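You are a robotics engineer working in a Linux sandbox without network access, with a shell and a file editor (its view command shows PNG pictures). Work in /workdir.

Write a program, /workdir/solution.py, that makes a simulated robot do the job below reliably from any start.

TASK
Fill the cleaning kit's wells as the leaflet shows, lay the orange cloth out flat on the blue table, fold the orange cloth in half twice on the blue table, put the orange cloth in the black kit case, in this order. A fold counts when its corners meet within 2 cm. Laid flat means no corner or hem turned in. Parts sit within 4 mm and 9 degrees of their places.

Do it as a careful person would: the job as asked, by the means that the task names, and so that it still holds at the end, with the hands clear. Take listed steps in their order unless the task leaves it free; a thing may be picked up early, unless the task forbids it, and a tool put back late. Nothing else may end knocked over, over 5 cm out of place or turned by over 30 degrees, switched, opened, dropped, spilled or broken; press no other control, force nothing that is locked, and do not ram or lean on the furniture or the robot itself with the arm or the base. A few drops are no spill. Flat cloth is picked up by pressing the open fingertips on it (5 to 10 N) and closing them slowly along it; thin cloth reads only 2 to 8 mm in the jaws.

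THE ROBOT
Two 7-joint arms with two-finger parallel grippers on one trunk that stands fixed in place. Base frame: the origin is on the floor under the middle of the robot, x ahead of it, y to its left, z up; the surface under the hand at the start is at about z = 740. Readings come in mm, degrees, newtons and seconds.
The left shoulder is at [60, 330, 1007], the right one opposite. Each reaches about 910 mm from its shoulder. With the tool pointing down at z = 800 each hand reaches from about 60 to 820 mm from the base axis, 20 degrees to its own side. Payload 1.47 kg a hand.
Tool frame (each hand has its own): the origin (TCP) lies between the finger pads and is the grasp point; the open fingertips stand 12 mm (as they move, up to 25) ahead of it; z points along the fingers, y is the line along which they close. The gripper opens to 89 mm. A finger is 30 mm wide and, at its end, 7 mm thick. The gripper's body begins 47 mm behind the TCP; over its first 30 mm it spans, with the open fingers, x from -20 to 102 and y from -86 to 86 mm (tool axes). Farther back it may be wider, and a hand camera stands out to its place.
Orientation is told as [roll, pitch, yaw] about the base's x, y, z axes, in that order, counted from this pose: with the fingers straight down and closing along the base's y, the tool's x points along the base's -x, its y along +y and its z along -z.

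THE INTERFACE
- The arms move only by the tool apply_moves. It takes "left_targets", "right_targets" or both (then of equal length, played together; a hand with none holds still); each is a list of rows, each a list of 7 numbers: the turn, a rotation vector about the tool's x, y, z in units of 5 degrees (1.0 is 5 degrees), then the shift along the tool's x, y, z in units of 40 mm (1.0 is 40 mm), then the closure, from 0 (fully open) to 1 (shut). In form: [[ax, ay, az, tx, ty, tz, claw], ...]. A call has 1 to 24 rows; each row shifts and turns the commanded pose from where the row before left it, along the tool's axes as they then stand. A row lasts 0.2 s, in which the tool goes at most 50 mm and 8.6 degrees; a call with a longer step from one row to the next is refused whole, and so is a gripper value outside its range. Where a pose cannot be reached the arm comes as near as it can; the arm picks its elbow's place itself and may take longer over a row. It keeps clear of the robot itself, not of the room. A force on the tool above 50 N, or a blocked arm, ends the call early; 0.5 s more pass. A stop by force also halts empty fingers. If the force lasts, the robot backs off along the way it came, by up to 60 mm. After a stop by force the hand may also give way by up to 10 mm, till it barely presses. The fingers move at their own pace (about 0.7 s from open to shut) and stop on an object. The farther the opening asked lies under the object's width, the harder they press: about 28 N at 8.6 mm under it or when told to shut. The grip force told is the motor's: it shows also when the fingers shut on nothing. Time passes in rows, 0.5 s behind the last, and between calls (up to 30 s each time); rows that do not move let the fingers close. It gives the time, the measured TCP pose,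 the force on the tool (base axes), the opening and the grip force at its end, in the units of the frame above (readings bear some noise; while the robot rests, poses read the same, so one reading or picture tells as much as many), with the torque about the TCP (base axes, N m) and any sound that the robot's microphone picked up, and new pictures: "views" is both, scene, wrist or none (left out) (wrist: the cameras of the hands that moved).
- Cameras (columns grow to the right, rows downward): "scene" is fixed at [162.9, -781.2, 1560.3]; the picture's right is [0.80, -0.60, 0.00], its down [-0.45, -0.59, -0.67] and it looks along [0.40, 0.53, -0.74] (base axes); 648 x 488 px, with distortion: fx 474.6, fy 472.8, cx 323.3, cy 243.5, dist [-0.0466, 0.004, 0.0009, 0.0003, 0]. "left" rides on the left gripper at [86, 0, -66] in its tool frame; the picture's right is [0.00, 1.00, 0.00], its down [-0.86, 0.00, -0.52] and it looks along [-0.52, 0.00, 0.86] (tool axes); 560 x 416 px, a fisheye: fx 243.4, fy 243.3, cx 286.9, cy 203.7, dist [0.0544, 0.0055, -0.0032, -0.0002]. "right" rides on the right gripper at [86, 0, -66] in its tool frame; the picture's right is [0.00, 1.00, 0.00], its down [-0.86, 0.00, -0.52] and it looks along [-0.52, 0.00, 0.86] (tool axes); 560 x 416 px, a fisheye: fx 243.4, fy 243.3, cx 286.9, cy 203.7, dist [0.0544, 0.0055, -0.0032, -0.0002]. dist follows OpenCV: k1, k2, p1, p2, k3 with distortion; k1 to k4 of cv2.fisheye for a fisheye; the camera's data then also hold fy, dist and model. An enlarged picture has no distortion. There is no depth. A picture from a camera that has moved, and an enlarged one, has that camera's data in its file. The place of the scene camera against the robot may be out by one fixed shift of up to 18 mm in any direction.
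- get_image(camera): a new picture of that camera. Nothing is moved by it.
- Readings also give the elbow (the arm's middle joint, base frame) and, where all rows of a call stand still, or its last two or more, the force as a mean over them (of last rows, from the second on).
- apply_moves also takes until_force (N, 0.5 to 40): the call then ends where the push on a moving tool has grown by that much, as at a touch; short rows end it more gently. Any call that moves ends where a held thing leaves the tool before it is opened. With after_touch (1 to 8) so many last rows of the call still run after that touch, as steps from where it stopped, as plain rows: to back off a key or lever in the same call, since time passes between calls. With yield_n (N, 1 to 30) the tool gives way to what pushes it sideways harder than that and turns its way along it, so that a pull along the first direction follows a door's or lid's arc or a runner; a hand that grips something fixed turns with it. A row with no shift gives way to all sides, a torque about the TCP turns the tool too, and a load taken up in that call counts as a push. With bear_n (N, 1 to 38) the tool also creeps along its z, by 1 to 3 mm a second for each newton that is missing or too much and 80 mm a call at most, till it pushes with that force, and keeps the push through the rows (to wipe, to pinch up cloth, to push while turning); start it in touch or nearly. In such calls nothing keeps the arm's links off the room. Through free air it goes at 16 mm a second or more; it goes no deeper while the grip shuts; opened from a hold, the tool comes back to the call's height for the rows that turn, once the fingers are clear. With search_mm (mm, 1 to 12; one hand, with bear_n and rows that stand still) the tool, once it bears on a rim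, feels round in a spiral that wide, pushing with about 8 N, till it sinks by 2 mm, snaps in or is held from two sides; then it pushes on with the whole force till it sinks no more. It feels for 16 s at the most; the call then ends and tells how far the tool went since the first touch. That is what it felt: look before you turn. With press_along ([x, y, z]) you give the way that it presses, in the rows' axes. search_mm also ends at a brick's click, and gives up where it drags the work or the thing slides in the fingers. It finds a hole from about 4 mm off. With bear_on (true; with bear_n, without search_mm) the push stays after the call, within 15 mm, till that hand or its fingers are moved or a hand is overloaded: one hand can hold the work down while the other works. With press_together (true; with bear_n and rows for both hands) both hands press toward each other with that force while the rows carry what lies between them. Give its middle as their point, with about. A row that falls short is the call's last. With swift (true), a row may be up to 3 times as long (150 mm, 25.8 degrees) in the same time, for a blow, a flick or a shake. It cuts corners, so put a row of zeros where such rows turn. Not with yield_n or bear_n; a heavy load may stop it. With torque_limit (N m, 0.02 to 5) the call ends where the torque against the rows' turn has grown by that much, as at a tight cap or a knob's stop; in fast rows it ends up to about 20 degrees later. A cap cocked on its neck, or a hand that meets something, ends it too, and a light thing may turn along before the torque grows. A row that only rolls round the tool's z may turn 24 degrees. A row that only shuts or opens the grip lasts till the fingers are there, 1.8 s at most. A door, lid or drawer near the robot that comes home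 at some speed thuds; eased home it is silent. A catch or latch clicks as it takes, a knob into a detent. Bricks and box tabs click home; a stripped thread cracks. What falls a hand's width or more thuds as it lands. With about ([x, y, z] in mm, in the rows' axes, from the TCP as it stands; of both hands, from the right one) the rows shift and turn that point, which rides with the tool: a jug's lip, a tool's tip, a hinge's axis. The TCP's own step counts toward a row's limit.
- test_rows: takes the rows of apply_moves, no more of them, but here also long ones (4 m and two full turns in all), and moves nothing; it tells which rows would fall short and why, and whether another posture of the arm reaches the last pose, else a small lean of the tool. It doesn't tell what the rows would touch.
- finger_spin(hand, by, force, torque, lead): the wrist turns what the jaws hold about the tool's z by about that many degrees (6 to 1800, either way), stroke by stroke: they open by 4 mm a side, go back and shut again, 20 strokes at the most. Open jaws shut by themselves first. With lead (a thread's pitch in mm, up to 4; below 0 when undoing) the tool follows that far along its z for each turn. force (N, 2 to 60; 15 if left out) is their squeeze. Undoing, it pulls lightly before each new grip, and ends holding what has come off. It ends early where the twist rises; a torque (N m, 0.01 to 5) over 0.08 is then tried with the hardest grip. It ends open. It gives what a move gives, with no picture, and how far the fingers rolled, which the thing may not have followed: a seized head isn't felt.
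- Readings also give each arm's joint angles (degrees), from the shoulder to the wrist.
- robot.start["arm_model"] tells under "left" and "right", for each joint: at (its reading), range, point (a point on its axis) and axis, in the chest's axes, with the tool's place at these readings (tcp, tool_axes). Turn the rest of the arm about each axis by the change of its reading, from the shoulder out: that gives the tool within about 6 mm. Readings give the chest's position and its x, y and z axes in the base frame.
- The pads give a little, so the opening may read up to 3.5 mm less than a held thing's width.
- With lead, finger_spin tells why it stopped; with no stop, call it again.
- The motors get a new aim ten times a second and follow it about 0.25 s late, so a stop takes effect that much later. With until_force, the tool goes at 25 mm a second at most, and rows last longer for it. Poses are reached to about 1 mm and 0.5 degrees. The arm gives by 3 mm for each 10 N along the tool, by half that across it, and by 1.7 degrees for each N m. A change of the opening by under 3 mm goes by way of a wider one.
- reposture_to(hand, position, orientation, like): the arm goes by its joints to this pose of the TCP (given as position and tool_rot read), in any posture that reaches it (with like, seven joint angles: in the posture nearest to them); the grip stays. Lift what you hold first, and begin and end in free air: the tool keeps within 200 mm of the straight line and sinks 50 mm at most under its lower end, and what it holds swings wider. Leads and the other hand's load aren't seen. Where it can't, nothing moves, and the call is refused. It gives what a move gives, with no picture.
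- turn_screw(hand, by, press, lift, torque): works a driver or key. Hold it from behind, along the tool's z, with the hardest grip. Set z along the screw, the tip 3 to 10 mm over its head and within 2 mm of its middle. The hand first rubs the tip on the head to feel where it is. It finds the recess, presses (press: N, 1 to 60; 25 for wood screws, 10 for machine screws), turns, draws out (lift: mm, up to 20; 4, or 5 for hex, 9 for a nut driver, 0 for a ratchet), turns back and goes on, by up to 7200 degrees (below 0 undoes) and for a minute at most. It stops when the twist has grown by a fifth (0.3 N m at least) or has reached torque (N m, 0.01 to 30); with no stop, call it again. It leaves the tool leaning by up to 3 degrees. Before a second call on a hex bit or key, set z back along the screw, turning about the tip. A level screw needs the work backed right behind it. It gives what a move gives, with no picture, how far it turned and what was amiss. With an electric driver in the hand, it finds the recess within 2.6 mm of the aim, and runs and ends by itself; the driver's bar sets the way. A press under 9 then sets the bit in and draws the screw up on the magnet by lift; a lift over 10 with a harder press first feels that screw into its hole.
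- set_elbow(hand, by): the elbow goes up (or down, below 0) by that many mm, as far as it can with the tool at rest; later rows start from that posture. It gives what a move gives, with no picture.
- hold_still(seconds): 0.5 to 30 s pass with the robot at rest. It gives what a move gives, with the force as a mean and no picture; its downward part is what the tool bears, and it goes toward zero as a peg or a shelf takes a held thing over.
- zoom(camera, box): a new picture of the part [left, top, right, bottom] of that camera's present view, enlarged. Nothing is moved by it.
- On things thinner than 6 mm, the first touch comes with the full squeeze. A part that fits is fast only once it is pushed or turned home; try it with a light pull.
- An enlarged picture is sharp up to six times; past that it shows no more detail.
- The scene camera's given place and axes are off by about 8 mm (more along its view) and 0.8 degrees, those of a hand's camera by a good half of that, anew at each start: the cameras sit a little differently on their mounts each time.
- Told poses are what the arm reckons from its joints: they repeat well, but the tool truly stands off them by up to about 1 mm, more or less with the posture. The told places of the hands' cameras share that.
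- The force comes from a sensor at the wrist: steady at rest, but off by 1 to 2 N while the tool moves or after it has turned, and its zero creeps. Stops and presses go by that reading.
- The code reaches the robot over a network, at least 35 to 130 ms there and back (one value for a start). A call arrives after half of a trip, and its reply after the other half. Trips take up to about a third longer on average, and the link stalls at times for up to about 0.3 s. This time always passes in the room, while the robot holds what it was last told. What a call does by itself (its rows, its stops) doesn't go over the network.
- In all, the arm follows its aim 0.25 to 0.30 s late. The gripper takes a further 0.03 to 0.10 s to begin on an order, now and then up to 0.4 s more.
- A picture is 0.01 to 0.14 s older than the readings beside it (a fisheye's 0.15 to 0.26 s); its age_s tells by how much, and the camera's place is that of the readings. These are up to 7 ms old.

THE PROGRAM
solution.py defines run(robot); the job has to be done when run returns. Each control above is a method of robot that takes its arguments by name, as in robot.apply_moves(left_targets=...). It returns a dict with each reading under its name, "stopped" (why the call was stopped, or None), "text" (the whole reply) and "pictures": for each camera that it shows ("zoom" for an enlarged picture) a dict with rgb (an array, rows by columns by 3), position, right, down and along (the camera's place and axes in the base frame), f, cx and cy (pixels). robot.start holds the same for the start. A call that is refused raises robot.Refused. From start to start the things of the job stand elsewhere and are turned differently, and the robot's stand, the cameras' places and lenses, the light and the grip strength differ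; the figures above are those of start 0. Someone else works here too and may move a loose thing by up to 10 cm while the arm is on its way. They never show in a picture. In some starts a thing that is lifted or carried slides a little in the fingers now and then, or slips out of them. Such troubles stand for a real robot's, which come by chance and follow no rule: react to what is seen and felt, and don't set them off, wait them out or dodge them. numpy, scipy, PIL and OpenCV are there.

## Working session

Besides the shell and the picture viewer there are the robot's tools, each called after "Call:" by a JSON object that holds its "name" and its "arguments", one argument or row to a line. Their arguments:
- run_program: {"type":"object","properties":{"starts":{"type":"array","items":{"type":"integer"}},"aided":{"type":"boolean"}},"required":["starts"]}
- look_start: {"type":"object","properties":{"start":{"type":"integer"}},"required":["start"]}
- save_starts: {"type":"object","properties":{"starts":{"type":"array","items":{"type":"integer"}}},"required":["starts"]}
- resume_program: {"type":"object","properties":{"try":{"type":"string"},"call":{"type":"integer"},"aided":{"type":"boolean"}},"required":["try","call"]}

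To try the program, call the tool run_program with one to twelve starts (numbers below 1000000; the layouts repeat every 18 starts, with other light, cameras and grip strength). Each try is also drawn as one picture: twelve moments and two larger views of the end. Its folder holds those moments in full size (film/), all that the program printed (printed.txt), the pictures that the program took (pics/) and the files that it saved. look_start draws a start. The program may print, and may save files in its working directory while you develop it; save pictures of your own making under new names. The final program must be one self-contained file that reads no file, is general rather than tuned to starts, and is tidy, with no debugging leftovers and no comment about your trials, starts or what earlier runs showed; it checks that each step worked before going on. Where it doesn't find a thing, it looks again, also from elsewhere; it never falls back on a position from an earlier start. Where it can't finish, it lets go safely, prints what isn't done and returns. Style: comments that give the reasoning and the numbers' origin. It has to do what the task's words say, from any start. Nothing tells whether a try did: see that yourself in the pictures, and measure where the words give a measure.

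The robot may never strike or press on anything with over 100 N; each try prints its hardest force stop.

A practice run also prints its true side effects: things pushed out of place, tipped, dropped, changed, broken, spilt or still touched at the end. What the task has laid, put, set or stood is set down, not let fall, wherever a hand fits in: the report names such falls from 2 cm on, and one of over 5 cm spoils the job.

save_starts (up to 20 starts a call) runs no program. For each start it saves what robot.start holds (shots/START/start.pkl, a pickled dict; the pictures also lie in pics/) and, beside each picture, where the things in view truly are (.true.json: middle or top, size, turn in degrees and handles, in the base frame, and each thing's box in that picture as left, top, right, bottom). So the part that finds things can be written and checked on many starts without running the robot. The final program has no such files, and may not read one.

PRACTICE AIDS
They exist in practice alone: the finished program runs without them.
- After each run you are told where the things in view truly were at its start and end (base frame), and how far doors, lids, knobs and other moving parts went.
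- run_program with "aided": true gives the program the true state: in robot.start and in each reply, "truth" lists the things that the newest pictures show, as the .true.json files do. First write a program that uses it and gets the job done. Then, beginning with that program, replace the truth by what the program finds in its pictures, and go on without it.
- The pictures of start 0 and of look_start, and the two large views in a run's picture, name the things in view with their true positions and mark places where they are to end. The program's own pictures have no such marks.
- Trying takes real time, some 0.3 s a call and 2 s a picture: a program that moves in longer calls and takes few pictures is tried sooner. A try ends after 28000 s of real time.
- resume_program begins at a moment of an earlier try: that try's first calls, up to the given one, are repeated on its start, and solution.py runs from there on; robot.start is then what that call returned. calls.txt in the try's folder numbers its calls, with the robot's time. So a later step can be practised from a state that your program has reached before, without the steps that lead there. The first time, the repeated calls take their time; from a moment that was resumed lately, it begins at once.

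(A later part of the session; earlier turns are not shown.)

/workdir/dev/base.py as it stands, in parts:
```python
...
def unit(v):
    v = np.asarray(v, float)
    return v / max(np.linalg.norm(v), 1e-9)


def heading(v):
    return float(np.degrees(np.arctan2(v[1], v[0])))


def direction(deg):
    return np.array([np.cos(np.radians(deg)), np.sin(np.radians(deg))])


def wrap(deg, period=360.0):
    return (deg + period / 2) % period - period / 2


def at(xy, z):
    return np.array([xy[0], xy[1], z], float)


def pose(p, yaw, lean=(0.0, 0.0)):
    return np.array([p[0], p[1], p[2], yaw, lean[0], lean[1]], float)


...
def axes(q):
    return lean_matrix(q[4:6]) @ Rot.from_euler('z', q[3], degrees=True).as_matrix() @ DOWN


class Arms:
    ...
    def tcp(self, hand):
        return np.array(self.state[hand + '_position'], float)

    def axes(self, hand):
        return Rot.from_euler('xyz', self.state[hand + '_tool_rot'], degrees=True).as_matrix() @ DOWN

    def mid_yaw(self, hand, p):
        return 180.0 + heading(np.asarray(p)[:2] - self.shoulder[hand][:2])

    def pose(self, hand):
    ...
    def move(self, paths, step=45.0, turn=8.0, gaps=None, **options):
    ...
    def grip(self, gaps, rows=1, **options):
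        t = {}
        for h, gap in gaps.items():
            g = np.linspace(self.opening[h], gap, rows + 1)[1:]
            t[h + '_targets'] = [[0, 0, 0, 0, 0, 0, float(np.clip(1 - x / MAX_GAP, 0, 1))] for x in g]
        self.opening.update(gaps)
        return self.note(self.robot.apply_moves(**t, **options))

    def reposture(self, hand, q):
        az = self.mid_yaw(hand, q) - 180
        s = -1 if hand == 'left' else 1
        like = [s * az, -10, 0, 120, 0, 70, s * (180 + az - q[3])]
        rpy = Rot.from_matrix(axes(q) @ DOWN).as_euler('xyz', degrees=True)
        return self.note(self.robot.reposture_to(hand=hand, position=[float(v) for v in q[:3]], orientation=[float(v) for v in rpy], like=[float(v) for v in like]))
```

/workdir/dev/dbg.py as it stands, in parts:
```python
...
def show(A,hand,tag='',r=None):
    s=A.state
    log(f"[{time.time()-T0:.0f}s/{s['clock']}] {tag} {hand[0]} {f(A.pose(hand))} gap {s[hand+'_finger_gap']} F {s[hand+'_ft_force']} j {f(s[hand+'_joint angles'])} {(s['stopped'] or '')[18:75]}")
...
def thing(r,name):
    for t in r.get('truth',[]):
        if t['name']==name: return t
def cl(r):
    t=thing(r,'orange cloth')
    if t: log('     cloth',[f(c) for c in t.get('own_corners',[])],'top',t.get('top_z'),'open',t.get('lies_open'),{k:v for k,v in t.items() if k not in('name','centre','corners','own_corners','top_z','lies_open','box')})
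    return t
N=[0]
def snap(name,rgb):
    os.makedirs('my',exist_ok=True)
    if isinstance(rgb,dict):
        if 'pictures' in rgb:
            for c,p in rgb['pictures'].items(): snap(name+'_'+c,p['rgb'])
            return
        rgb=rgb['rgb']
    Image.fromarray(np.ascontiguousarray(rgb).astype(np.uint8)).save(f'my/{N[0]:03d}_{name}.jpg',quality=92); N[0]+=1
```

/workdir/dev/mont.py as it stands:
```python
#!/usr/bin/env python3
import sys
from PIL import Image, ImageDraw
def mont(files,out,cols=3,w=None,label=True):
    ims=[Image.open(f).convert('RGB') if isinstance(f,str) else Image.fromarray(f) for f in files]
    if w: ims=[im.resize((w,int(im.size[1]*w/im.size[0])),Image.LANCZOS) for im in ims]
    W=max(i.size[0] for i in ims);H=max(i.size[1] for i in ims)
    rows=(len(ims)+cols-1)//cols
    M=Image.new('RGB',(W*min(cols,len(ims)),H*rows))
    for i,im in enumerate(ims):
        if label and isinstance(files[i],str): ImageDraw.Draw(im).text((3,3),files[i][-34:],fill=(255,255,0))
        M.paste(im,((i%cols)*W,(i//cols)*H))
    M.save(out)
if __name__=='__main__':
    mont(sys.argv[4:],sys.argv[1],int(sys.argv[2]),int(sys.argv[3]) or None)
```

View /workdir/pics/a.png

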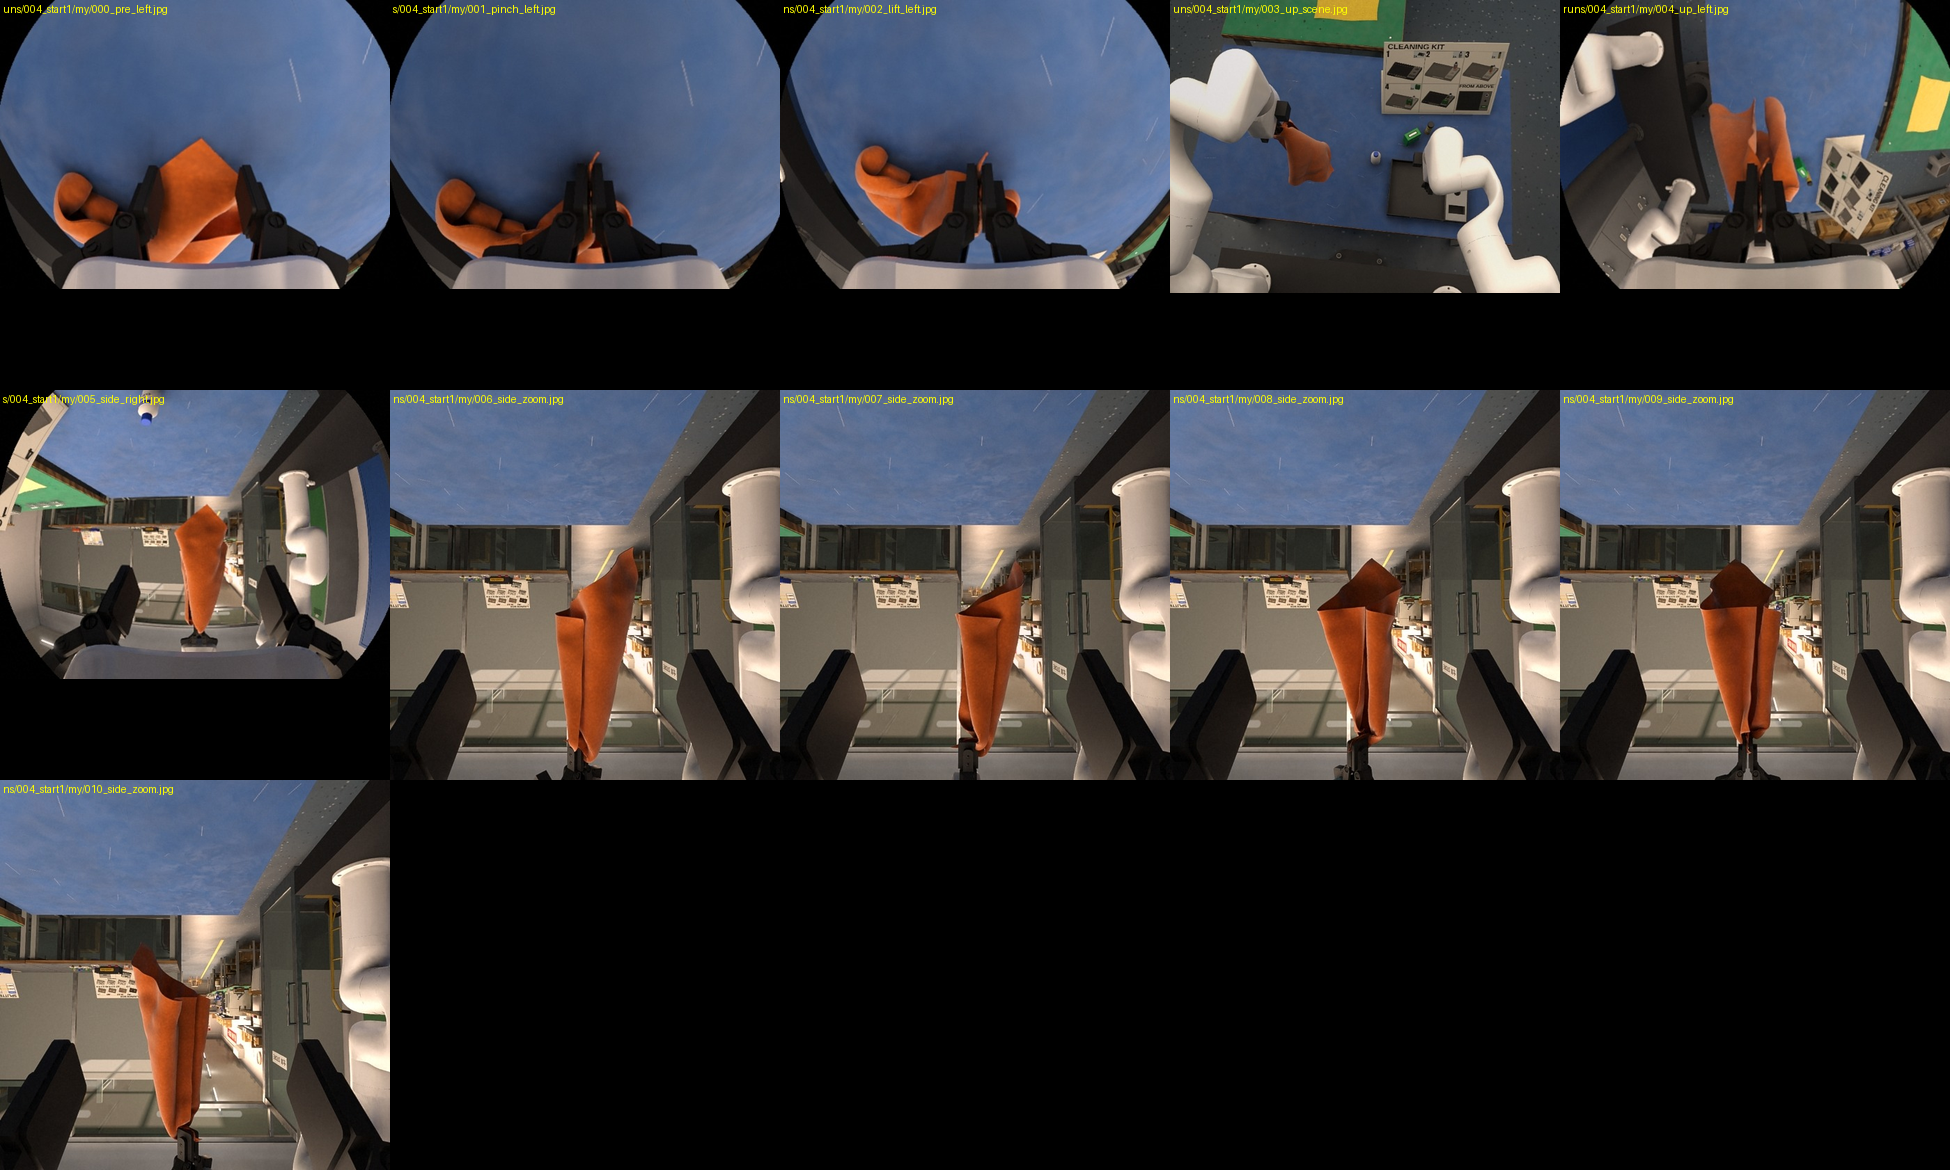

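```bash
cd /workdir
cat > dev/cam.py <<'EOF'
from base import *

def cam_axes(pic):
    return np.array([pic['right'], pic['down'], pic['along']], float)

def project(pic, points):
    c = (np.asarray(points, float) - pic['position']) @ cam_axes(pic).T
    x, y, z = np.moveaxis(c, -1, 0)
    if pic.get('model') == 'fisheye':
        r = np.maximum(np.hypot(x, y), 1e-9)
        t = np.arctan2(r, z)
        k = pic['dist']
        s = t * (1 + k[0] * t**2 + k[1] * t**4 + k[2] * t**6 + k[3] * t**8) / r
    else:
        s = 1 / np.maximum(z, 1e-6)
    return np.stack([pic['cx'] + pic['f'] * x * s, pic['cy'] + pic.get('fy', pic['f']) * y * s], -1)

def rays(pic, px):
    px = np.asarray(px, float)
    d = np.stack([(px[..., 0] - pic['cx']) / pic['f'], (px[..., 1] - pic['cy']) / pic['f'], np.ones(px.shape[:-1])], -1)
    d = d @ cam_axes(pic)
    return d / np.linalg.norm(d, axis=-1, keepdims=True)

def on_plane(pic, px, z):
    d = rays(pic, px)
    return pic['position'] + d * ((z - pic['position'][2]) / d[..., 2:3])

def plan(pic, centre, half, z, res=1.0):
    g = np.arange(-half, half, res)
    X, Y = np.meshgrid(centre[0] - g, centre[1] - g, indexing='ij')
    uv = project(pic, np.stack([X, Y, np.full_like(X, z)], -1)).astype(np.float32)
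    return cv2.remap(pic['rgb'], uv[..., 0], uv[..., 1], cv2.INTER_LINEAR)

LENS = dict(f=243.4, fy=243.3, cx=286.9, cy=203.7, dist=[0.0544, 0.0055, -0.0032, -0.0002], model='fisheye')
def camera(A, hand):
    R = A.axes(hand)
    return dict(LENS, position=A.tcp(hand) + R @ [86, 0, -66], right=R @ [0, 1, 0], down=R @ [-0.856, 0, -0.517], along=R @ [-0.517, 0, 0.856])

def look(A, hand, points):
    uv = project(camera(A, hand), points)
    lo = np.clip(uv.min(0), 0, [540, 396]); hi = np.clip(uv.max(0), lo + 20, [560, 416])
    return A.robot.zoom(camera=hand, box=[int(lo[0]), int(lo[1]), int(hi[0]), int(hi[1])])
EOF
cat > dev/exp.py <<'EOF'
from cam import *
from dbg import *
TZ=740
def tip(g): return np.interp(g,[0,15,30,50,70,89],[24.6,25.2,25.2,22.9,18.8,12.3])
def yaw_for(A,h,p,closing,prefer=None):
    "yaw whose closing line has that heading"
    mid=A.mid_yaw(h,p)
    c=[y for y in (closing+90+180*k for k in range(-4,5)) if abs(y-mid)<150]
    pref=mid if prefer is None else prefer
    return min(c,key=lambda y:abs(y-pref))
def pinch(A,spots,g=55,rows=12,bear=7,hover=850):
    A.move({h:[pose(at(p,hover),y),pose(at(p,TZ+8+tip(g)),y)] for h,(p,y) in spots.items()},gaps={h:g for h in spots})
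    for h,(p,y) in spots.items():
        A.move({h:pose(at(p,TZ-5+tip(g)),y)},step=2.5,until_force=3)
        r=A.grip({h:0},rows=rows,bear_n=bear); show(A,h,'pinch')
    return r
def top(A,h,c,name='top',half=220,yaw=None,height=1130):
    yaw=yaw or (270 if h=='left' else 90)
    d=direction(yaw)
    A.move({h:pose(at(np.array(c[:2])+d*70,height),yaw,-d*12)},gaps={h:89})
    pts=[at(np.array(c[:2])+direction(a)*half,TZ) for a in range(0,360,45)]
    r=look(A,h,pts); t=cl(r)
    im=plan(r['pictures']['zoom'],c,half,TZ+2)
    if t:
        for i,k in enumerate(t['own_corners']):
            cv2.circle(im,(int(c[1]+half-k[1]),int(c[0]+half-k[0])),4,(255,255,255),1)
    snap(name,im)
    return t
EOF
cat > solution.py <<'EOF'
import sys; sys.path.insert(0,'/workdir/dev')
from exp import *
def best_corner(c):
    K=np.array(c['own_corners']); ctr=np.array(c['centre'])
    return int(np.argmax(np.linalg.norm(K[:,:2]-ctr[:2],axis=1)))
def run(robot):
    A=Arms(robot)
    c=thing(robot.start,'orange cloth'); T=thing(robot.start,'blue table')['top']
    W=np.array([T[0]-130,T[1]+230])
    r=A.reposture('left',pose([450,330,1000],270))
    r=A.reposture('right',pose([450,-200,1000],90))
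    h='left'
    c=top(A,h,c['centre'])
    for it in range(2):
        i=best_corner(c); k=np.array(c['own_corners'][i]); d=unit(np.array(c['centre'][:2])-k[:2])
        p=k[:2]+d*14; y=yaw_for(A,h,p,heading(d))
        pinch(A,{h:(p,y)})
        r=A.move({h:[pose(at(p,830),y)]},step=20,views='wrist'); snap('lift',r)
        r=A.move({h:[pose(at(W,1100),y),pose(at(W,1200),270)],'right':[pose([W[0],W[1]-330,1100],90,(0,45))]*2},step=30); show(A,h);cl(r)
        for y in (270,180):
            A.move({h:pose(at(W,1200),y)})
            r=robot.zoom(camera='right',box=[170,50,410,310]);c=cl(r); snap('side',r['pictures']['zoom']['rgb'][::-1,::-1])
        A.move({'right':pose([450,-200,1100],90)})
        u=np.array([0,1.]) if it==0 else np.array([0,-1.])
        A.move({h:[pose(at(W-u*150,1110),180),pose(at(W-u*90,1000),180),pose(at(W+u*130,790),180),pose(at(W+u*160,775),180)]},step=30)
        A.grip({h:55})
        A.move({h:pose(at(W+u*160,850),180)})
        c=top(A,h,W)
EOF
```

```text
(no output)
```

Call:
{"name": "run_program", "arguments": {
  "starts": [1,3,6],
  "aided": true
}}

```text
start 1: the program ran to its end; ended at 84 s after 35 calls; force stops 0; side effects: none; picture: runs/005_start1/film.png
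truly, at the start (base frame, mm): solvent bottle middle [537.0, -41.0, 784.0], turned 46.0 degrees; swab tube middle [670.0, -228.0, 781.0], turned -96.0 degrees; reel cleaner middle [629.0, -166.0, 776.0], turned -54.0 degrees; orange cloth middle [458.0, 291.0, 760.0], its own corners [[374.0, 351.0, 745.0], [448.0, 292.0, 741.0], [411.0, 231.0, 757.0], [523.0, 401.0, 741.0]], 26% lying open; blue table top [630.0, 50.0, 740.0], turned -90.0 degrees; black kit case top [440.0, -204.0, 744.0], turned -90.0 degrees
truly, at the end (base frame, mm): solvent bottle middle [537.0, -41.0, 784.0], turned 46.0 degrees; swab tube middle [670.0, -228.0, 781.0], turned -96.0 degrees; reel cleaner middle [629.0, -166.0, 776.0], turned -54.0 degrees; orange cloth middle [509.0, 268.0, 750.0], its own corners [[431.0, 353.0, 741.0], [569.0, 334.0, 741.0], [505.0, 354.0, 761.0], [485.0, 129.0, 760.0]], 38% lying open; blue table top [630.0, 50.0, 740.0], turned -90.0 degrees; black kit case top [440.0, -204.0, 744.0], turned -90.0 degrees; black kit case middle [440.0, -240.0, 755.0], turned -90.0 degrees

start 3: the program ran to its end; ended at 92 s after 36 calls; force stops 0; side effects: none; picture: runs/005_start3/film.png
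truly, at the start (base frame, mm): solvent bottle middle [631.0, -355.0, 784.0], turned 75.0 degrees; swab tube middle [706.0, -317.0, 781.0], turned -6.0 degrees; reel cleaner middle [725.0, -165.0, 776.0], turned 62.0 degrees; orange cloth middle [508.0, 220.0, 761.0], its own corners [[413.0, 243.0, 752.0], [482.0, 205.0, 743.0], [539.0, 124.0, 784.0], [545.0, 347.0, 741.0]], 28% lying open; blue table top [680.0, 0.0, 740.0], turned -90.0 degrees; black kit case top [490.0, -254.0, 744.0], turned -90.0 degrees
truly, at the end (base frame, mm): solvent bottle middle [631.0, -355.0, 784.0], turned 75.0 degrees; swab tube middle [706.0, -317.0, 781.0], turned -6.0 degrees; reel cleaner middle [725.0, -165.0, 776.0], turned 62.0 degrees; orange cloth middle [541.0, 248.0, 751.0], its own corners [[543.0, 315.0, 741.0], [588.0, 304.0, 769.0], [539.0, 52.0, 762.0], [474.0, 288.0, 743.0]], 40% lying open; blue table top [680.0, 0.0, 740.0], turned -90.0 degrees; black kit case top [490.0, -254.0, 744.0], turned -90.0 degrees; black kit case middle [490.0, -290.0, 755.0], turned -90.0 degrees

start 6: the program ran to its end; ended at 88 s after 35 calls; force stops 0; side effects: none; picture: runs/005_start6/film.png
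truly, at the start (base frame, mm): solvent bottle middle [772.0, -178.0, 784.0], turned -80.0 degrees; swab tube middle [632.0, -241.0, 781.0], turned -50.0 degrees; reel cleaner middle [650.0, -147.0, 776.0], turned -125.0 degrees; orange cloth middle [637.0, 254.0, 761.0], its own corners [[560.0, 306.0, 745.0], [633.0, 255.0, 741.0], [591.0, 197.0, 751.0], [675.0, 352.0, 741.0]], 26% lying open; blue table top [680.0, 50.0, 740.0], turned -90.0 degrees; black kit case top [490.0, -204.0, 744.0], turned -90.0 degrees
truly, at the end (base frame, mm): solvent bottle middle [772.0, -178.0, 784.0], turned -80.0 degrees; swab tube middle [632.0, -241.0, 781.0], turned -50.0 degrees; reel cleaner middle [650.0, -147.0, 776.0], turned -125.0 degrees; orange cloth middle [570.0, 279.0, 752.0], its own corners [[463.0, 343.0, 741.0], [607.0, 392.0, 743.0], [546.0, 280.0, 741.0], [554.0, 114.0, 757.0]], 51% lying open; blue table top [680.0, 50.0, 740.0], turned -90.0 degrees; black kit case top [490.0, -204.0, 744.0], turned -90.0 degrees; black kit case middle [490.0, -240.0, 755.0], turned -90.0 degrees
```

```bash
cd /workdir; for R in $(ls -d runs/* | tail -3); do cat $R/log.txt | cut -c1-120; echo; done; dev/mont.py pics/a.png 9 220 $(for R in $(ls -d runs/* | tail -3); do ls $R/my/*; done)
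```

```text
     cloth [[374, 351, 745], [448, 292, 741], [411, 231, 757], [523, 401, 741]] top 796.0 open 0.26 {}
[21s/22.1] pinch l [517, 390, 766, 150, 0, 0] gap 2.4 F [-0.5, -0.3, 7.8] j [-6, 18, -1, 131, 1, 30, -38] 
[39s/30.6]  l [499, 280, 1200, 270, 0, 0] gap 2.4 F [0.2, -0.4, -0.5] j [-3, -1, 10, 80, 0, 102, 96] 
     cloth [[481, 255, 910], [502, 323, 806], [491, 353, 937], [493, 288, 1164]] top 1186.0 open 0.14 {}
     cloth [[493, 256, 910], [503, 321, 807], [495, 342, 936], [494, 288, 1164]] top 1186.0 open 0.14 {}
     cloth [[480, 313, 911], [538, 262, 806], [552, 266, 936], [508, 286, 1164]] top 1186.0 open 0.14 {}
     cloth [[469, 217, 741], [526, 161, 758], [580, 226, 771], [510, 454, 741]] top 785.0 open 0.34 {}
[106s/60.8] pinch l [512, 440, 767, 178, 0, 0] gap 3.6 F [0.3, -2.0, 7.0] j [-15, 19, 1, 130, 0, 31, -15] 
[121s/67.5]  l [500, 279, 1199, 270, 0, 0] gap 2.8 F [-0.2, -0.3, -0.5] j [-7, -1, 13, 80, 0, 102, 96] 
     cloth [[481, 229, 929], [541, 352, 836], [461, 309, 941], [499, 268, 1172]] top 1191.0 open 0.15 {}
     cloth [[474, 232, 932], [554, 340, 838], [463, 315, 943], [499, 268, 1174]] top 1193.0 open 0.16 {}
     cloth [[454, 314, 931], [551, 222, 835], [540, 312, 941], [491, 281, 1172]] top 1191.0 open 0.15 {}
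     cloth [[431, 353, 741], [569, 334, 741], [505, 354, 761], [485, 129, 760]] top 770.0 open 0.38 {}

     cloth [[413, 243, 752], [482, 205, 743], [539, 124, 784], [545, 347, 741]] top 804.0 open 0.28 {}
[24s/22.4] pinch l [542, 332, 766, 164, 0, 0] gap 2.9 F [-0.3, -1.6, 7.1] j [-11, 22, 11, 126, -7, 32, -11] 
[38s/29.3]  l [551, 230, 1198, 270, 0, 0] gap 2.9 F [0.1, 0.0, -0.5] j [3, 13, 11, 62, -3, 105, 103] 
     cloth [[490, 182, 932], [570, 245, 814], [600, 259, 934], [551, 226, 1174]] top 1190.0 open 0.14 {}
     cloth [[485, 203, 935], [574, 240, 815], [600, 243, 938], [550, 227, 1176]] top 1193.0 open 0.14 {}
     cloth [[526, 296, 936], [556, 207, 814], [565, 181, 935], [549, 230, 1175]] top 1193.0 open 0.14 {}
     cloth [[545, 168, 746], [516, 77, 756], [725, 193, 741], [547, 400, 741]] top 769.0 open 0.63 {}
[94s/64.8] pinch l [712, 194, 766, 80, 0, 0] gap 4.0 F [-2.0, -0.1, 7.0] j [-12, 59, 38, 71, -37, 62, -71] 
[115s/74.7]  l [550, 230, 1201, 270, 0, 0] gap 2.1 F [-0.2, -0.4, -0.4] j [-17, 14, 38, 62, -9, 106, 108] 
     cloth [[566, 209, 788], [495, 268, 927], [550, 227, 1197], [608, 188, 931]] top 1197.0 open 0.12 {}
     cloth [[560, 212, 787], [501, 280, 925], [550, 226, 1196], [602, 184, 928]] top 1196.0 open 0.12 {}
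     cloth [[528, 227, 786], [602, 275, 924], [547, 231, 1196], [491, 191, 926]] top 1196.0 open 0.12 {}
     cloth [[543, 315, 741], [588, 304, 769], [539, 52, 762], [474, 288, 743]] top 775.0 open 0.4 {}

     cloth [[560, 306, 745], [633, 255, 741], [591, 197, 751], [675, 352, 741]] top 797.0 open 0.26 {}
[19s/21.2] pinch l [671, 338, 766, 159, 0, 0] gap 2.8 F [0.1, -0.8, 6.5] j [-20, 44, 24, 92, -22, 49, -9] 
[37s/29.1]  l [550, 281, 1200, 270, 0, 0] gap 2.4 F [-0.1, 0.1, -0.3] j [-15, 11, 25, 66, -5, 104, 98] 
     cloth [[511, 248, 930], [556, 297, 806], [588, 311, 925], [550, 281, 1177]] top 1192.0 open 0.14 {}
     cloth [[512, 243, 931], [550, 294, 807], [589, 308, 926], [549, 280, 1178]] top 1193.0 open 0.14 {}
     cloth [[519, 330, 933], [567, 273, 806], [576, 236, 928], [552, 281, 1178]] top 1193.0 open 0.13 {}
     cloth [[515, 211, 741], [552, 184, 743], [655, 207, 756], [552, 456, 741]] top 778.0 open 0.5 {}
[97s/63.1] pinch l [554, 442, 766, 181, 0, 0] gap 3.1 F [0.2, -0.8, 8.4] j [-36, 27, 24, 120, -18, 36, 1] 
[112s/69.9]  l [551, 281, 1199, 270, 0, 0] gap 2.1 F [0.1, 0.2, -0.2] j [-17, 12, 29, 64, -6, 105, 99] 
     cloth [[502, 237, 936], [530, 318, 806], [616, 323, 951], [551, 283, 1182]] top 1196.0 open 0.13 {}
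     cloth [[495, 233, 938], [533, 314, 807], [618, 320, 953], [550, 282, 1183]] top 1197.0 open 0.13 {}
     cloth [[525, 327, 935], [578, 286, 804], [583, 205, 945], [553, 281, 1182]] top 1196.0 open 0.13 {}
     cloth [[463, 343, 741], [607, 392, 743], [546, 280, 741], [554, 114, 757]] top 789.0 open 0.51 {}
```

View /workdir/pics/a.png

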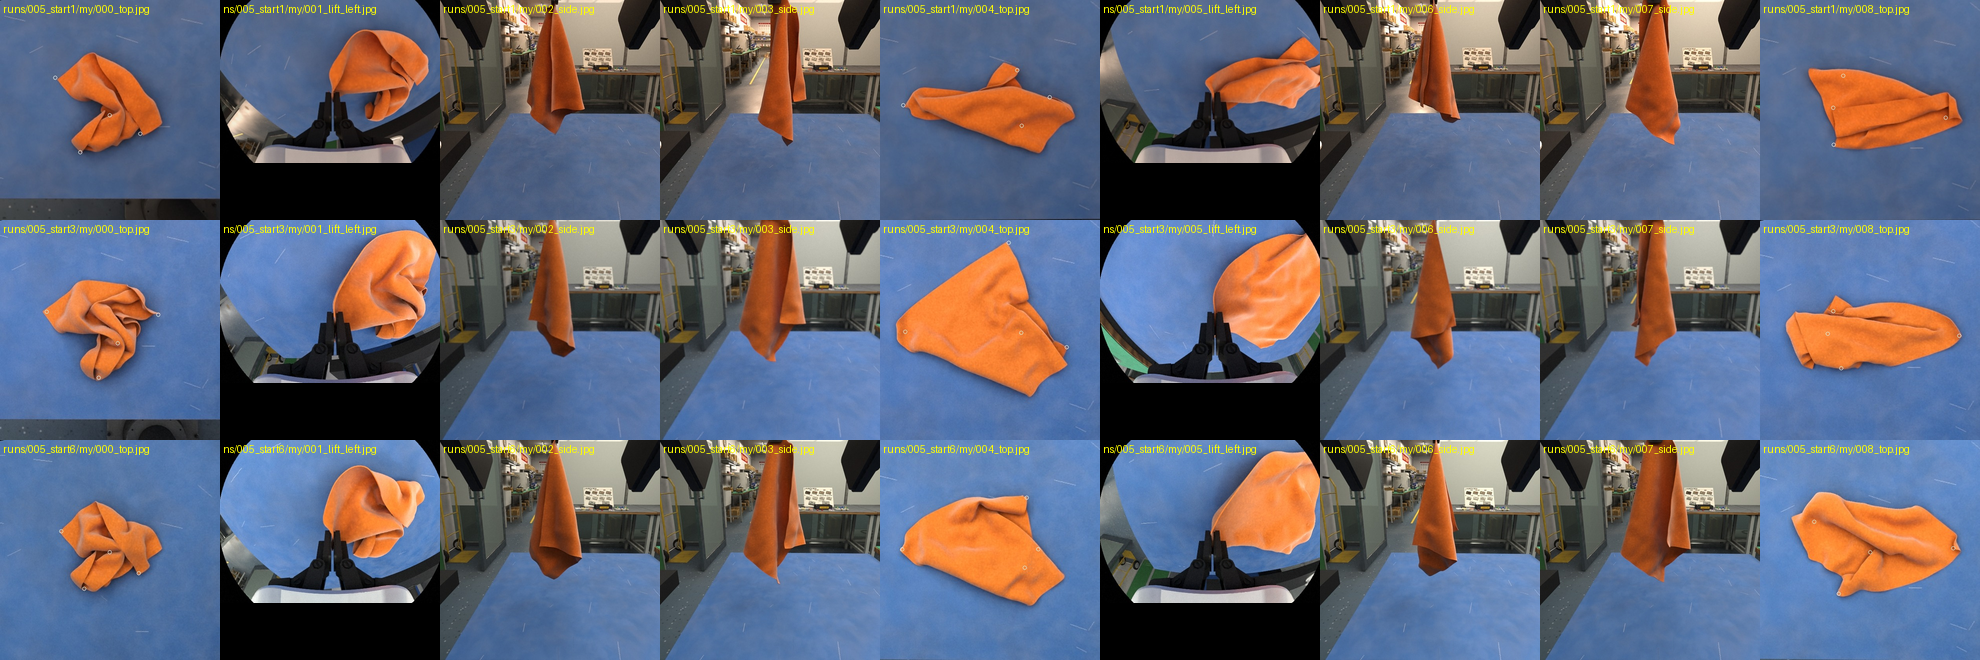

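```bash
cd /workdir
cat >> dev/dbg.py <<'EOF'
def keep(name,obj):
    os.makedirs('my',exist_ok=True)
    pickle.dump(obj,open(f'my/{N[0]:03d}_{name}.pkl','wb')); N[0]+=1
EOF
cat > solution.py <<'EOF'
import sys; sys.path.insert(0,'/workdir/dev')
from exp import *
def best_corner(c):
    K=np.array(c['own_corners']); ctr=np.array(c['centre'])
    return int(np.argmax(np.linalg.norm(K[:,:2]-ctr[:2],axis=1)))
def run(robot):
    A=Arms(robot)
    c=thing(robot.start,'orange cloth'); T=thing(robot.start,'blue table')['top']
    x0=T[0]-340
    W=np.array([x0+130,T[1]+200])
    r=A.reposture('left',pose([450,330,1000],270))
    r=A.reposture('right',pose([450,-200,1000],90))
    h='left'
    c=top(A,h,c['centre'])
    i=best_corner(c); k=np.array(c['own_corners'][i]); d=unit(np.array(c['centre'][:2])-k[:2])
    p=k[:2]+d*14; y=yaw_for(A,h,p,heading(d))
    pinch(A,{h:(p,y)})
    r=A.move({h:[pose(at(p,830),y)]},step=20)
    r=A.move({h:[pose(at(W,1100),y),pose(at(W,1220),90)],'right':[pose([W[0],W[1]-230,1080],90,(0,25))]*2},step=30); show(A,h);show(A,'right')
    data=[]
    for y in range(90,271,30):
        A.move({h:pose(at(W,1220),y)},turn=6)
        r=look(A,'right',[at(W+[a,0],z) for a in (-110,110) for z in (790,1070)]);c=cl(r); snap('side',r['pictures']['zoom']['rgb'][::-1,::-1])
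        data.append((A.pose(h),r['pictures']['zoom'],c,i))
    keep('turn',data)
    K=np.array(c['own_corners'])
    j=max([(i+1)%4,(i+3)%4],key=lambda j:np.linalg.norm(K[j,:2]-W))
    y=270+(-90-heading(K[j,:2]-W)); mid=A.mid_yaw(h,W); y=mid+np.clip(wrap(y-mid),-160,160)
    A.move({h:pose(at(W,1220),y)},turn=6); show(A,h)
    r=robot.hold_still(seconds=1); c=cl(r)
    B=np.array(c['own_corners'][j])
    G=B+[0,0,20]
    r=A.move({'right':[pose(G+[0,-150,30],90,(0,80)),pose(G+[0,-70,0],90,(0,85))]},gaps={'right':50},views='wrist'); show(A,'right'); snap('pre',r)
    r=A.move({'right':pose(G,90,(0,85))},step=15,views='wrist'); show(A,'right'); snap('in',r)
    r=A.grip({'right':0},rows=4); show(A,'right'); cl(r)
    yl=min((90,270),key=lambda a:abs(a-y))
    Y=T[1]+70; hw=135
    r=A.move({h:[pose([W[0],W[1],1170],yl,(0,-10)),pose([W[0],Y+hw,1120],yl,(0,-25))],'right':[pose([W[0],W[1]-170,1040],90,(0,50)),pose([W[0],Y-hw,1120],90,(0,10))]},step=25,views='both'); show(A,h); show(A,'right'); cl(r); snap('spread',r)
    P=[(x0+340,1090,10),(x0+330,1050,15),(x0+100,820,35),(x0+30,768,40)]
    r=A.move({h:[pose([x,Y+hw,z],yl,(l,-15)) for x,z,l in P],'right':[pose([x,Y-hw,z],90,(l,5)) for x,z,l in P]},step=25,views='both'); show(A,h); show(A,'right'); cl(r); snap('laid',r)
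    A.grip({'left':25,'right':25})
    A.move({hh:A.pose(hh)+[-30,0,60,0,0,0] for hh in HANDS})
    A.move({h:pose([400,300,1000],yl),'right':pose([400,-200,1000],90)})
    c=top(A,h,[x0+180,Y])
EOF
```

```text
(no output)
```

Call:
{"name": "run_program", "arguments": {
  "starts": [0,3,7,13],
  "aided": true
}}

```text
start 0: the program ran to its end; ended at 91 s after 36 calls; force stops 0; side effects: none; picture: runs/006_start0/film.png
truly, at the start (base frame, mm): solvent bottle middle [653.0, -310.0, 784.0], turned 165.0 degrees; swab tube middle [674.0, -152.0, 781.0], turned 86.0 degrees; reel cleaner middle [671.0, -207.0, 776.0], turned -148.0 degrees; orange cloth middle [622.0, 219.0, 757.0], its own corners [[572.0, 295.0, 746.0], [615.0, 216.0, 741.0], [558.0, 186.0, 757.0], [682.0, 321.0, 741.0]], 26% lying open; blue table top [680.0, 50.0, 740.0], turned -90.0 degrees; black kit case top [490.0, -204.0, 744.0], turned -90.0 degrees; black kit case middle [490.0, -240.0, 755.0], turned -90.0 degrees
truly, at the end (base frame, mm): solvent bottle middle [653.0, -310.0, 784.0], turned 165.0 degrees; swab tube middle [674.0, -152.0, 781.0], turned 86.0 degrees; reel cleaner middle [671.0, -207.0, 776.0], turned -148.0 degrees; orange cloth middle [597.0, 214.0, 753.0], its own corners [[628.0, 292.0, 741.0], [603.0, 173.0, 741.0], [662.0, 235.0, 741.0], [431.0, 235.0, 755.0]], 38% lying open; blue table top [680.0, 50.0, 740.0], turned -90.0 degrees; black kit case top [490.0, -204.0, 744.0], turned -90.0 degrees; black kit case middle [490.0, -240.0, 755.0], turned -90.0 degrees

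start 3: the program ran to its end; ended at 67 s after 36 calls; force stops 0; side effects: none; picture: runs/006_start3/film.png
truly, at the start (base frame, mm): solvent bottle middle [631.0, -355.0, 784.0], turned 75.0 degrees; swab tube middle [706.0, -317.0, 781.0], turned -6.0 degrees; reel cleaner middle [725.0, -165.0, 776.0], turned 62.0 degrees; orange cloth middle [508.0, 220.0, 761.0], its own corners [[413.0, 243.0, 752.0], [482.0, 205.0, 743.0], [539.0, 124.0, 784.0], [545.0, 347.0, 741.0]], 28% lying open; blue table top [680.0, 0.0, 740.0], turned -90.0 degrees; black kit case top [490.0, -254.0, 744.0], turned -90.0 degrees
truly, at the end (base frame, mm): solvent bottle middle [631.0, -355.0, 784.0], turned 75.0 degrees; swab tube middle [706.0, -317.0, 781.0], turned -6.0 degrees; reel cleaner middle [725.0, -165.0, 776.0], turned 62.0 degrees; orange cloth middle [501.0, 75.0, 741.0], its own corners [[358.0, -80.0, 741.0], [645.0, -58.0, 759.0], [640.0, 231.0, 741.0], [358.0, 195.0, 741.0]], 98% lying open; blue table top [680.0, 0.0, 740.0], turned -90.0 degrees; black kit case top [490.0, -254.0, 744.0], turned -90.0 degrees; black kit case middle [490.0, -290.0, 755.0], turned -90.0 degrees

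start 7: the program ran to its end; ended at 87 s after 37 calls; force stops 0; side effects: none; picture: runs/006_start7/film.png
truly, at the start (base frame, mm): solvent bottle middle [596.0, -453.0, 784.0], turned -128.0 degrees; swab tube middle [600.0, -164.0, 781.0], turned -80.0 degrees; reel cleaner middle [660.0, -323.0, 776.0], turned -153.0 degrees; orange cloth middle [560.0, 223.0, 760.0], its own corners [[465.0, 248.0, 745.0], [535.0, 204.0, 743.0], [538.0, 180.0, 763.0], [597.0, 333.0, 741.0]], 28% lying open; blue table top [630.0, 0.0, 740.0], turned -90.0 degrees; black kit case top [440.0, -254.0, 744.0], turned -90.0 degrees; black kit case middle [440.0, -290.0, 755.0], turned -90.0 degrees; leaflet middle [827.0, -327.0, 873.0], turned -97.0 degrees
truly, at the end (base frame, mm): solvent bottle middle [596.0, -453.0, 784.0], turned -128.0 degrees; swab tube middle [600.0, -164.0, 781.0], turned -80.0 degrees; reel cleaner middle [660.0, -323.0, 776.0], turned -153.0 degrees; orange cloth middle [414.0, -3.0, 749.0], its own corners [[419.0, -67.0, 749.0], [510.0, -144.0, 751.0], [365.0, -87.0, 760.0], [390.0, 161.0, 764.0]], 42% lying open; blue table top [630.0, 0.0, 740.0], turned -90.0 degrees; black kit case top [440.0, -254.0, 744.0], turned -90.0 degrees; black kit case middle [440.0, -290.0, 755.0], turned -90.0 degrees

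start 13: the program ran to its end; ended at 69 s after 36 calls; force stops 0; side effects: none; picture: runs/006_start13/film.png
truly, at the start (base frame, mm): solvent bottle middle [734.0, -360.0, 784.0], turned -19.0 degrees; swab tube middle [709.0, -275.0, 781.0], turned -146.0 degrees; reel cleaner middle [648.0, -148.0, 776.0], turned -14.0 degrees; orange cloth middle [532.0, 209.0, 759.0], its own corners [[461.0, 274.0, 749.0], [522.0, 207.0, 743.0], [490.0, 161.0, 756.0], [592.0, 310.0, 741.0]], 27% lying open; blue table top [680.0, 0.0, 740.0], turned -90.0 degrees; black kit case top [490.0, -254.0, 744.0], turned -90.0 degrees
truly, at the end (base frame, mm): solvent bottle middle [734.0, -360.0, 784.0], turned -19.0 degrees; swab tube middle [709.0, -275.0, 781.0], turned -146.0 degrees; reel cleaner middle [648.0, -148.0, 776.0], turned -14.0 degrees; orange cloth middle [511.0, 72.0, 741.0], its own corners [[361.0, -77.0, 741.0], [657.0, -72.0, 747.0], [657.0, 222.0, 741.0], [371.0, 204.0, 741.0]], 98% lying open; blue table top [680.0, 0.0, 740.0], turned -90.0 degrees; black kit case top [490.0, -254.0, 744.0], turned -90.0 degrees; black kit case middle [490.0, -290.0, 755.0], turned -90.0 degrees
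```

```bash
cd /workdir; for R in $(ls -d runs/* | tail -4); do tail -n +12 $R/log.txt | cut -c1-120; echo; done; dev/mont.py pics/a.png 9 220 $(for R in $(ls -d runs/* | tail -4); do ls $R/my/*.jpg; ls $R/my/000*; done)
```

```text
[87s/51.4]  l [471, 250, 1219, 176, 0, 0] gap 2.3 F [-0.2, -0.1, -0.1] j [-30, -5, 37, 79, 3, 105, 4] 
     cloth [[466, 209, 946], [531, 268, 824], [452, 246, 962], [472, 250, 1200]] top 1214.0 open 0.16 {}
[96s/55.4]  r [466, 139, 966, 90, 0, 85] gap 50.4 F [0.2, -0.1, 0.5] j [25, 20, 8, 120, 112, 64, 35] 
[100s/57.0]  r [467, 209, 966, 90, 0, 85] gap 50.4 F [0.3, -0.3, 0.3] j [32, 27, 8, 110, 116, 58, 36] 
[122s/68.4]  r [466, 210, 966, 90, 0, 85] gap 0.0 F [-0.2, -0.3, 0.2] j [32, 27, 8, 110, 116, 58, 36] 
     cloth [[475, 256, 945], [529, 268, 824], [466, 280, 965], [472, 250, 1200]] top 1214.0 open 0.14 {}
[136s/73.5]  l [470, 255, 1121, 90, 0, -25] gap 2.3 F [-0.1, 0.2, -0.5] j [-27, -14, 20, 108, 29, 89, -100] 
[136s/73.5]  r [469, -16, 1119, 90, 0, 10] gap 0.0 F [-0.2, -0.2, 0.3] j [32, 3, 2, 91, 8, 81, 123] 
     cloth [[423, 245, 844], [474, 175, 741], [489, 259, 875], [471, 244, 1104]] top 1122.0 open 0.15 {}
[160s/81.8]  l [436, 256, 817, 90, 35, -15] gap 2.1 F [-0.1, 0.1, 0.1] j [-60, -32, 81, 160, 122, 32, -175] 
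[160s/81.8]  r [422, -16, 808, 90, 36, 5] gap 0.0 F [0.2, -0.4, 0.6] j [115, 31, -71, 147, -32, -7, 176] 
     cloth [[628, 292, 741], [603, 173, 741], [661, 235, 741], [447, 248, 803]] top 815.0 open 0.38 {}
     cloth [[628, 292, 741], [603, 173, 741], [662, 235, 741], [431, 235, 755]] top 783.0 open 0.38 {}

[71s/42.5]  l [470, 199, 1220, 312, 0, 0] gap 2.9 F [-0.4, -1.4, 0.6] j [-8, -2, 25, 76, 1, 105, 149] 
     cloth [[455, 142, 935], [457, 223, 811], [473, 245, 935], [467, 202, 1197]] top 1207.0 open 0.13 {}
[78s/46.6]  r [456, 72, 955, 90, 0, 85] gap 50.4 F [-0.1, -0.4, 0.0] j [23, 16, 2, 130, 108, 72, 33] 
[82s/48.3]  r [455, 142, 955, 90, 0, 85] gap 50.4 F [-0.4, -0.3, 0.8] j [28, 21, 6, 122, 114, 65, 33] 
[85s/50.5]  r [455, 142, 955, 90, 0, 85] gap 1.9 F [0.1, 0.1, 0.5] j [28, 21, 6, 122, 114, 65, 33] 
     cloth [[454, 145, 935], [458, 223, 811], [473, 246, 935], [467, 202, 1197]] top 1207.0 open 0.13 {}
[94s/53.6]  l [470, 206, 1120, 270, 0, -25] gap 2.9 F [-0.4, -2.2, -0.1] j [-16, -14, 16, 109, 29, 84, 87] 
[94s/53.6]  r [471, -64, 1120, 90, 0, 10] gap 1.9 F [0.0, 1.7, 0.1] j [25, -1, 4, 95, 9, 82, 118] 
     cloth [[471, -82, 1112], [508, -60, 822], [515, 198, 825], [470, 200, 1097]] top 1113.0 open 0.1 {}
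[119s/62.1]  l [368, 204, 769, 270, 40, -15] gap 2.9 F [-0.3, -5.1, 0.2] j [-49, -10, 79, 164, 176, 24, -52] 
[119s/62.1]  r [370, -65, 769, 90, 40, 6] gap 1.9 F [0.1, 3.3, 0.0] j [117, 35, -53, 161, 23, -24, 140] 
     cloth [[374, -83, 765], [659, -72, 747], [657, 222, 741], [383, 204, 750]] top 765.0 open 0.96 {}
     cloth [[361, -77, 741], [657, -72, 747], [657, 222, 741], [371, 204, 741]] top 752.0 open 0.98 {}

[72s/42.1]  l [470, 200, 1220, 286, 0, 0] gap 2.9 F [-0.4, 0.2, -0.3] j [-1, -2, 18, 76, 0, 105, 124] 
     cloth [[471, 120, 942], [420, 221, 835], [503, 205, 967], [471, 193, 1199]] top 1214.0 open 0.14 {}
[80s/46.2]  r [471, 51, 962, 90, 0, 85] gap 49.6 F [1.1, -1.1, -0.8] j [20, 16, 0, 128, 104, 74, 35] 
[84s/47.8]  r [471, 120, 962, 90, 0, 85] gap 49.6 F [0.4, -1.0, -1.1] j [25, 20, 5, 122, 110, 67, 35] 
[87s/50.0]  r [471, 120, 962, 90, 0, 85] gap 2.1 F [0.6, -1.1, -1.3] j [25, 20, 5, 122, 111, 67, 35] 
     cloth [[470, 118, 943], [422, 224, 835], [508, 206, 967], [471, 193, 1199]] top 1214.0 open 0.14 {}
[95s/52.6]  l [470, 203, 1120, 270, 0, -25] gap 2.9 F [0.0, -3.6, 0.1] j [-5, -13, 7, 109, 27, 83, 89] 
[95s/52.6]  r [470, -65, 1121, 90, 0, 10] gap 2.1 F [0.3, 2.0, -1.2] j [24, -2, 4, 95, 9, 82, 118] 
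     cloth [[471, -83, 1118], [484, -53, 834], [500, 224, 838], [469, 187, 1104]] top 1119.0 open 0.08 {}
[119s/61.0]  l [369, 208, 769, 270, 40, -15] gap 2.9 F [-0.1, -3.8, 0.5] j [-49, -10, 78, 164, 175, 24, -53] 
[119s/61.0]  r [369, -63, 769, 91, 40, 6] gap 2.1 F [0.6, 1.8, -0.8] j [118, 35, -54, 161, 22, -24, 142] 
     cloth [[369, -81, 769], [645, -58, 759], [640, 232, 741], [382, 195, 755]] top 769.0 open 0.93 {}
     cloth [[358, -80, 741], [645, -58, 759], [640, 231, 741], [358, 195, 741]] top 759.0 open 0.98 {}

[81s/49.5]  l [420, 200, 1220, 131, 0, 0] gap 2.4 F [0.2, -0.6, -0.3] j [-8, -12, 22, 86, 5, 105, -34] 
     cloth [[359, 200, 938], [455, 222, 832], [405, 121, 957], [423, 197, 1195]] top 1209.0 open 0.15 {}
[89s/53.7]  r [404, 52, 978, 90, 0, 85] gap 50.4 F [-0.7, -0.6, -0.7] j [35, 4, -10, 141, 108, 73, 34] 
[93s/55.3]  r [406, 121, 977, 90, 0, 85] gap 50.4 F [-0.7, -0.7, -0.7] j [40, 9, -5, 133, 116, 66, 34] 
[106s/62.3]  r [406, 121, 977, 90, 0, 85] gap 3.1 F [-0.6, -0.7, -0.9] j [40, 9, -5, 133, 116, 66, 34] 
     cloth [[373, 199, 935], [471, 222, 833], [406, 124, 954], [423, 198, 1195]] top 1208.0 open 0.11 {}
[118s/65.3]  l [420, 203, 1120, 90, 0, -25] gap 2.4 F [-0.6, -7.2, -1.1] j [-5, -23, 7, 118, 28, 84, -91] 
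[118s/65.3]  r [420, -64, 1120, 90, 0, 10] gap 3.1 F [-0.1, 2.9, -0.7] j [32, -10, -1, 105, 9, 80, 120] 
     cloth [[409, -62, 1029], [420, -128, 917], [422, -86, 1112], [421, 188, 1099]] top 1119.0 open 0.14 {}
[147s/73.4]  l [394, 206, 826, 90, 34, -15] gap 2.4 F [0.6, -7.0, -0.7] j [-31, -24, 67, 162, 129, 16, -175] 
[147s/73.4]  r [389, -62, 821, 90, 35, 6] gap 3.1 F [0.0, 5.3, -0.8] j [133, 25, -75, 159, 31, -9, 122] 
     cloth [[422, -59, 741], [504, -142, 751], [392, -84, 816], [407, 195, 807]] top 827.0 open 0.32 {}
     cloth [[419, -67, 749], [510, -144, 751], [365, -87, 760], [390, 161, 764]] top 774.0 open 0.42 {}
```

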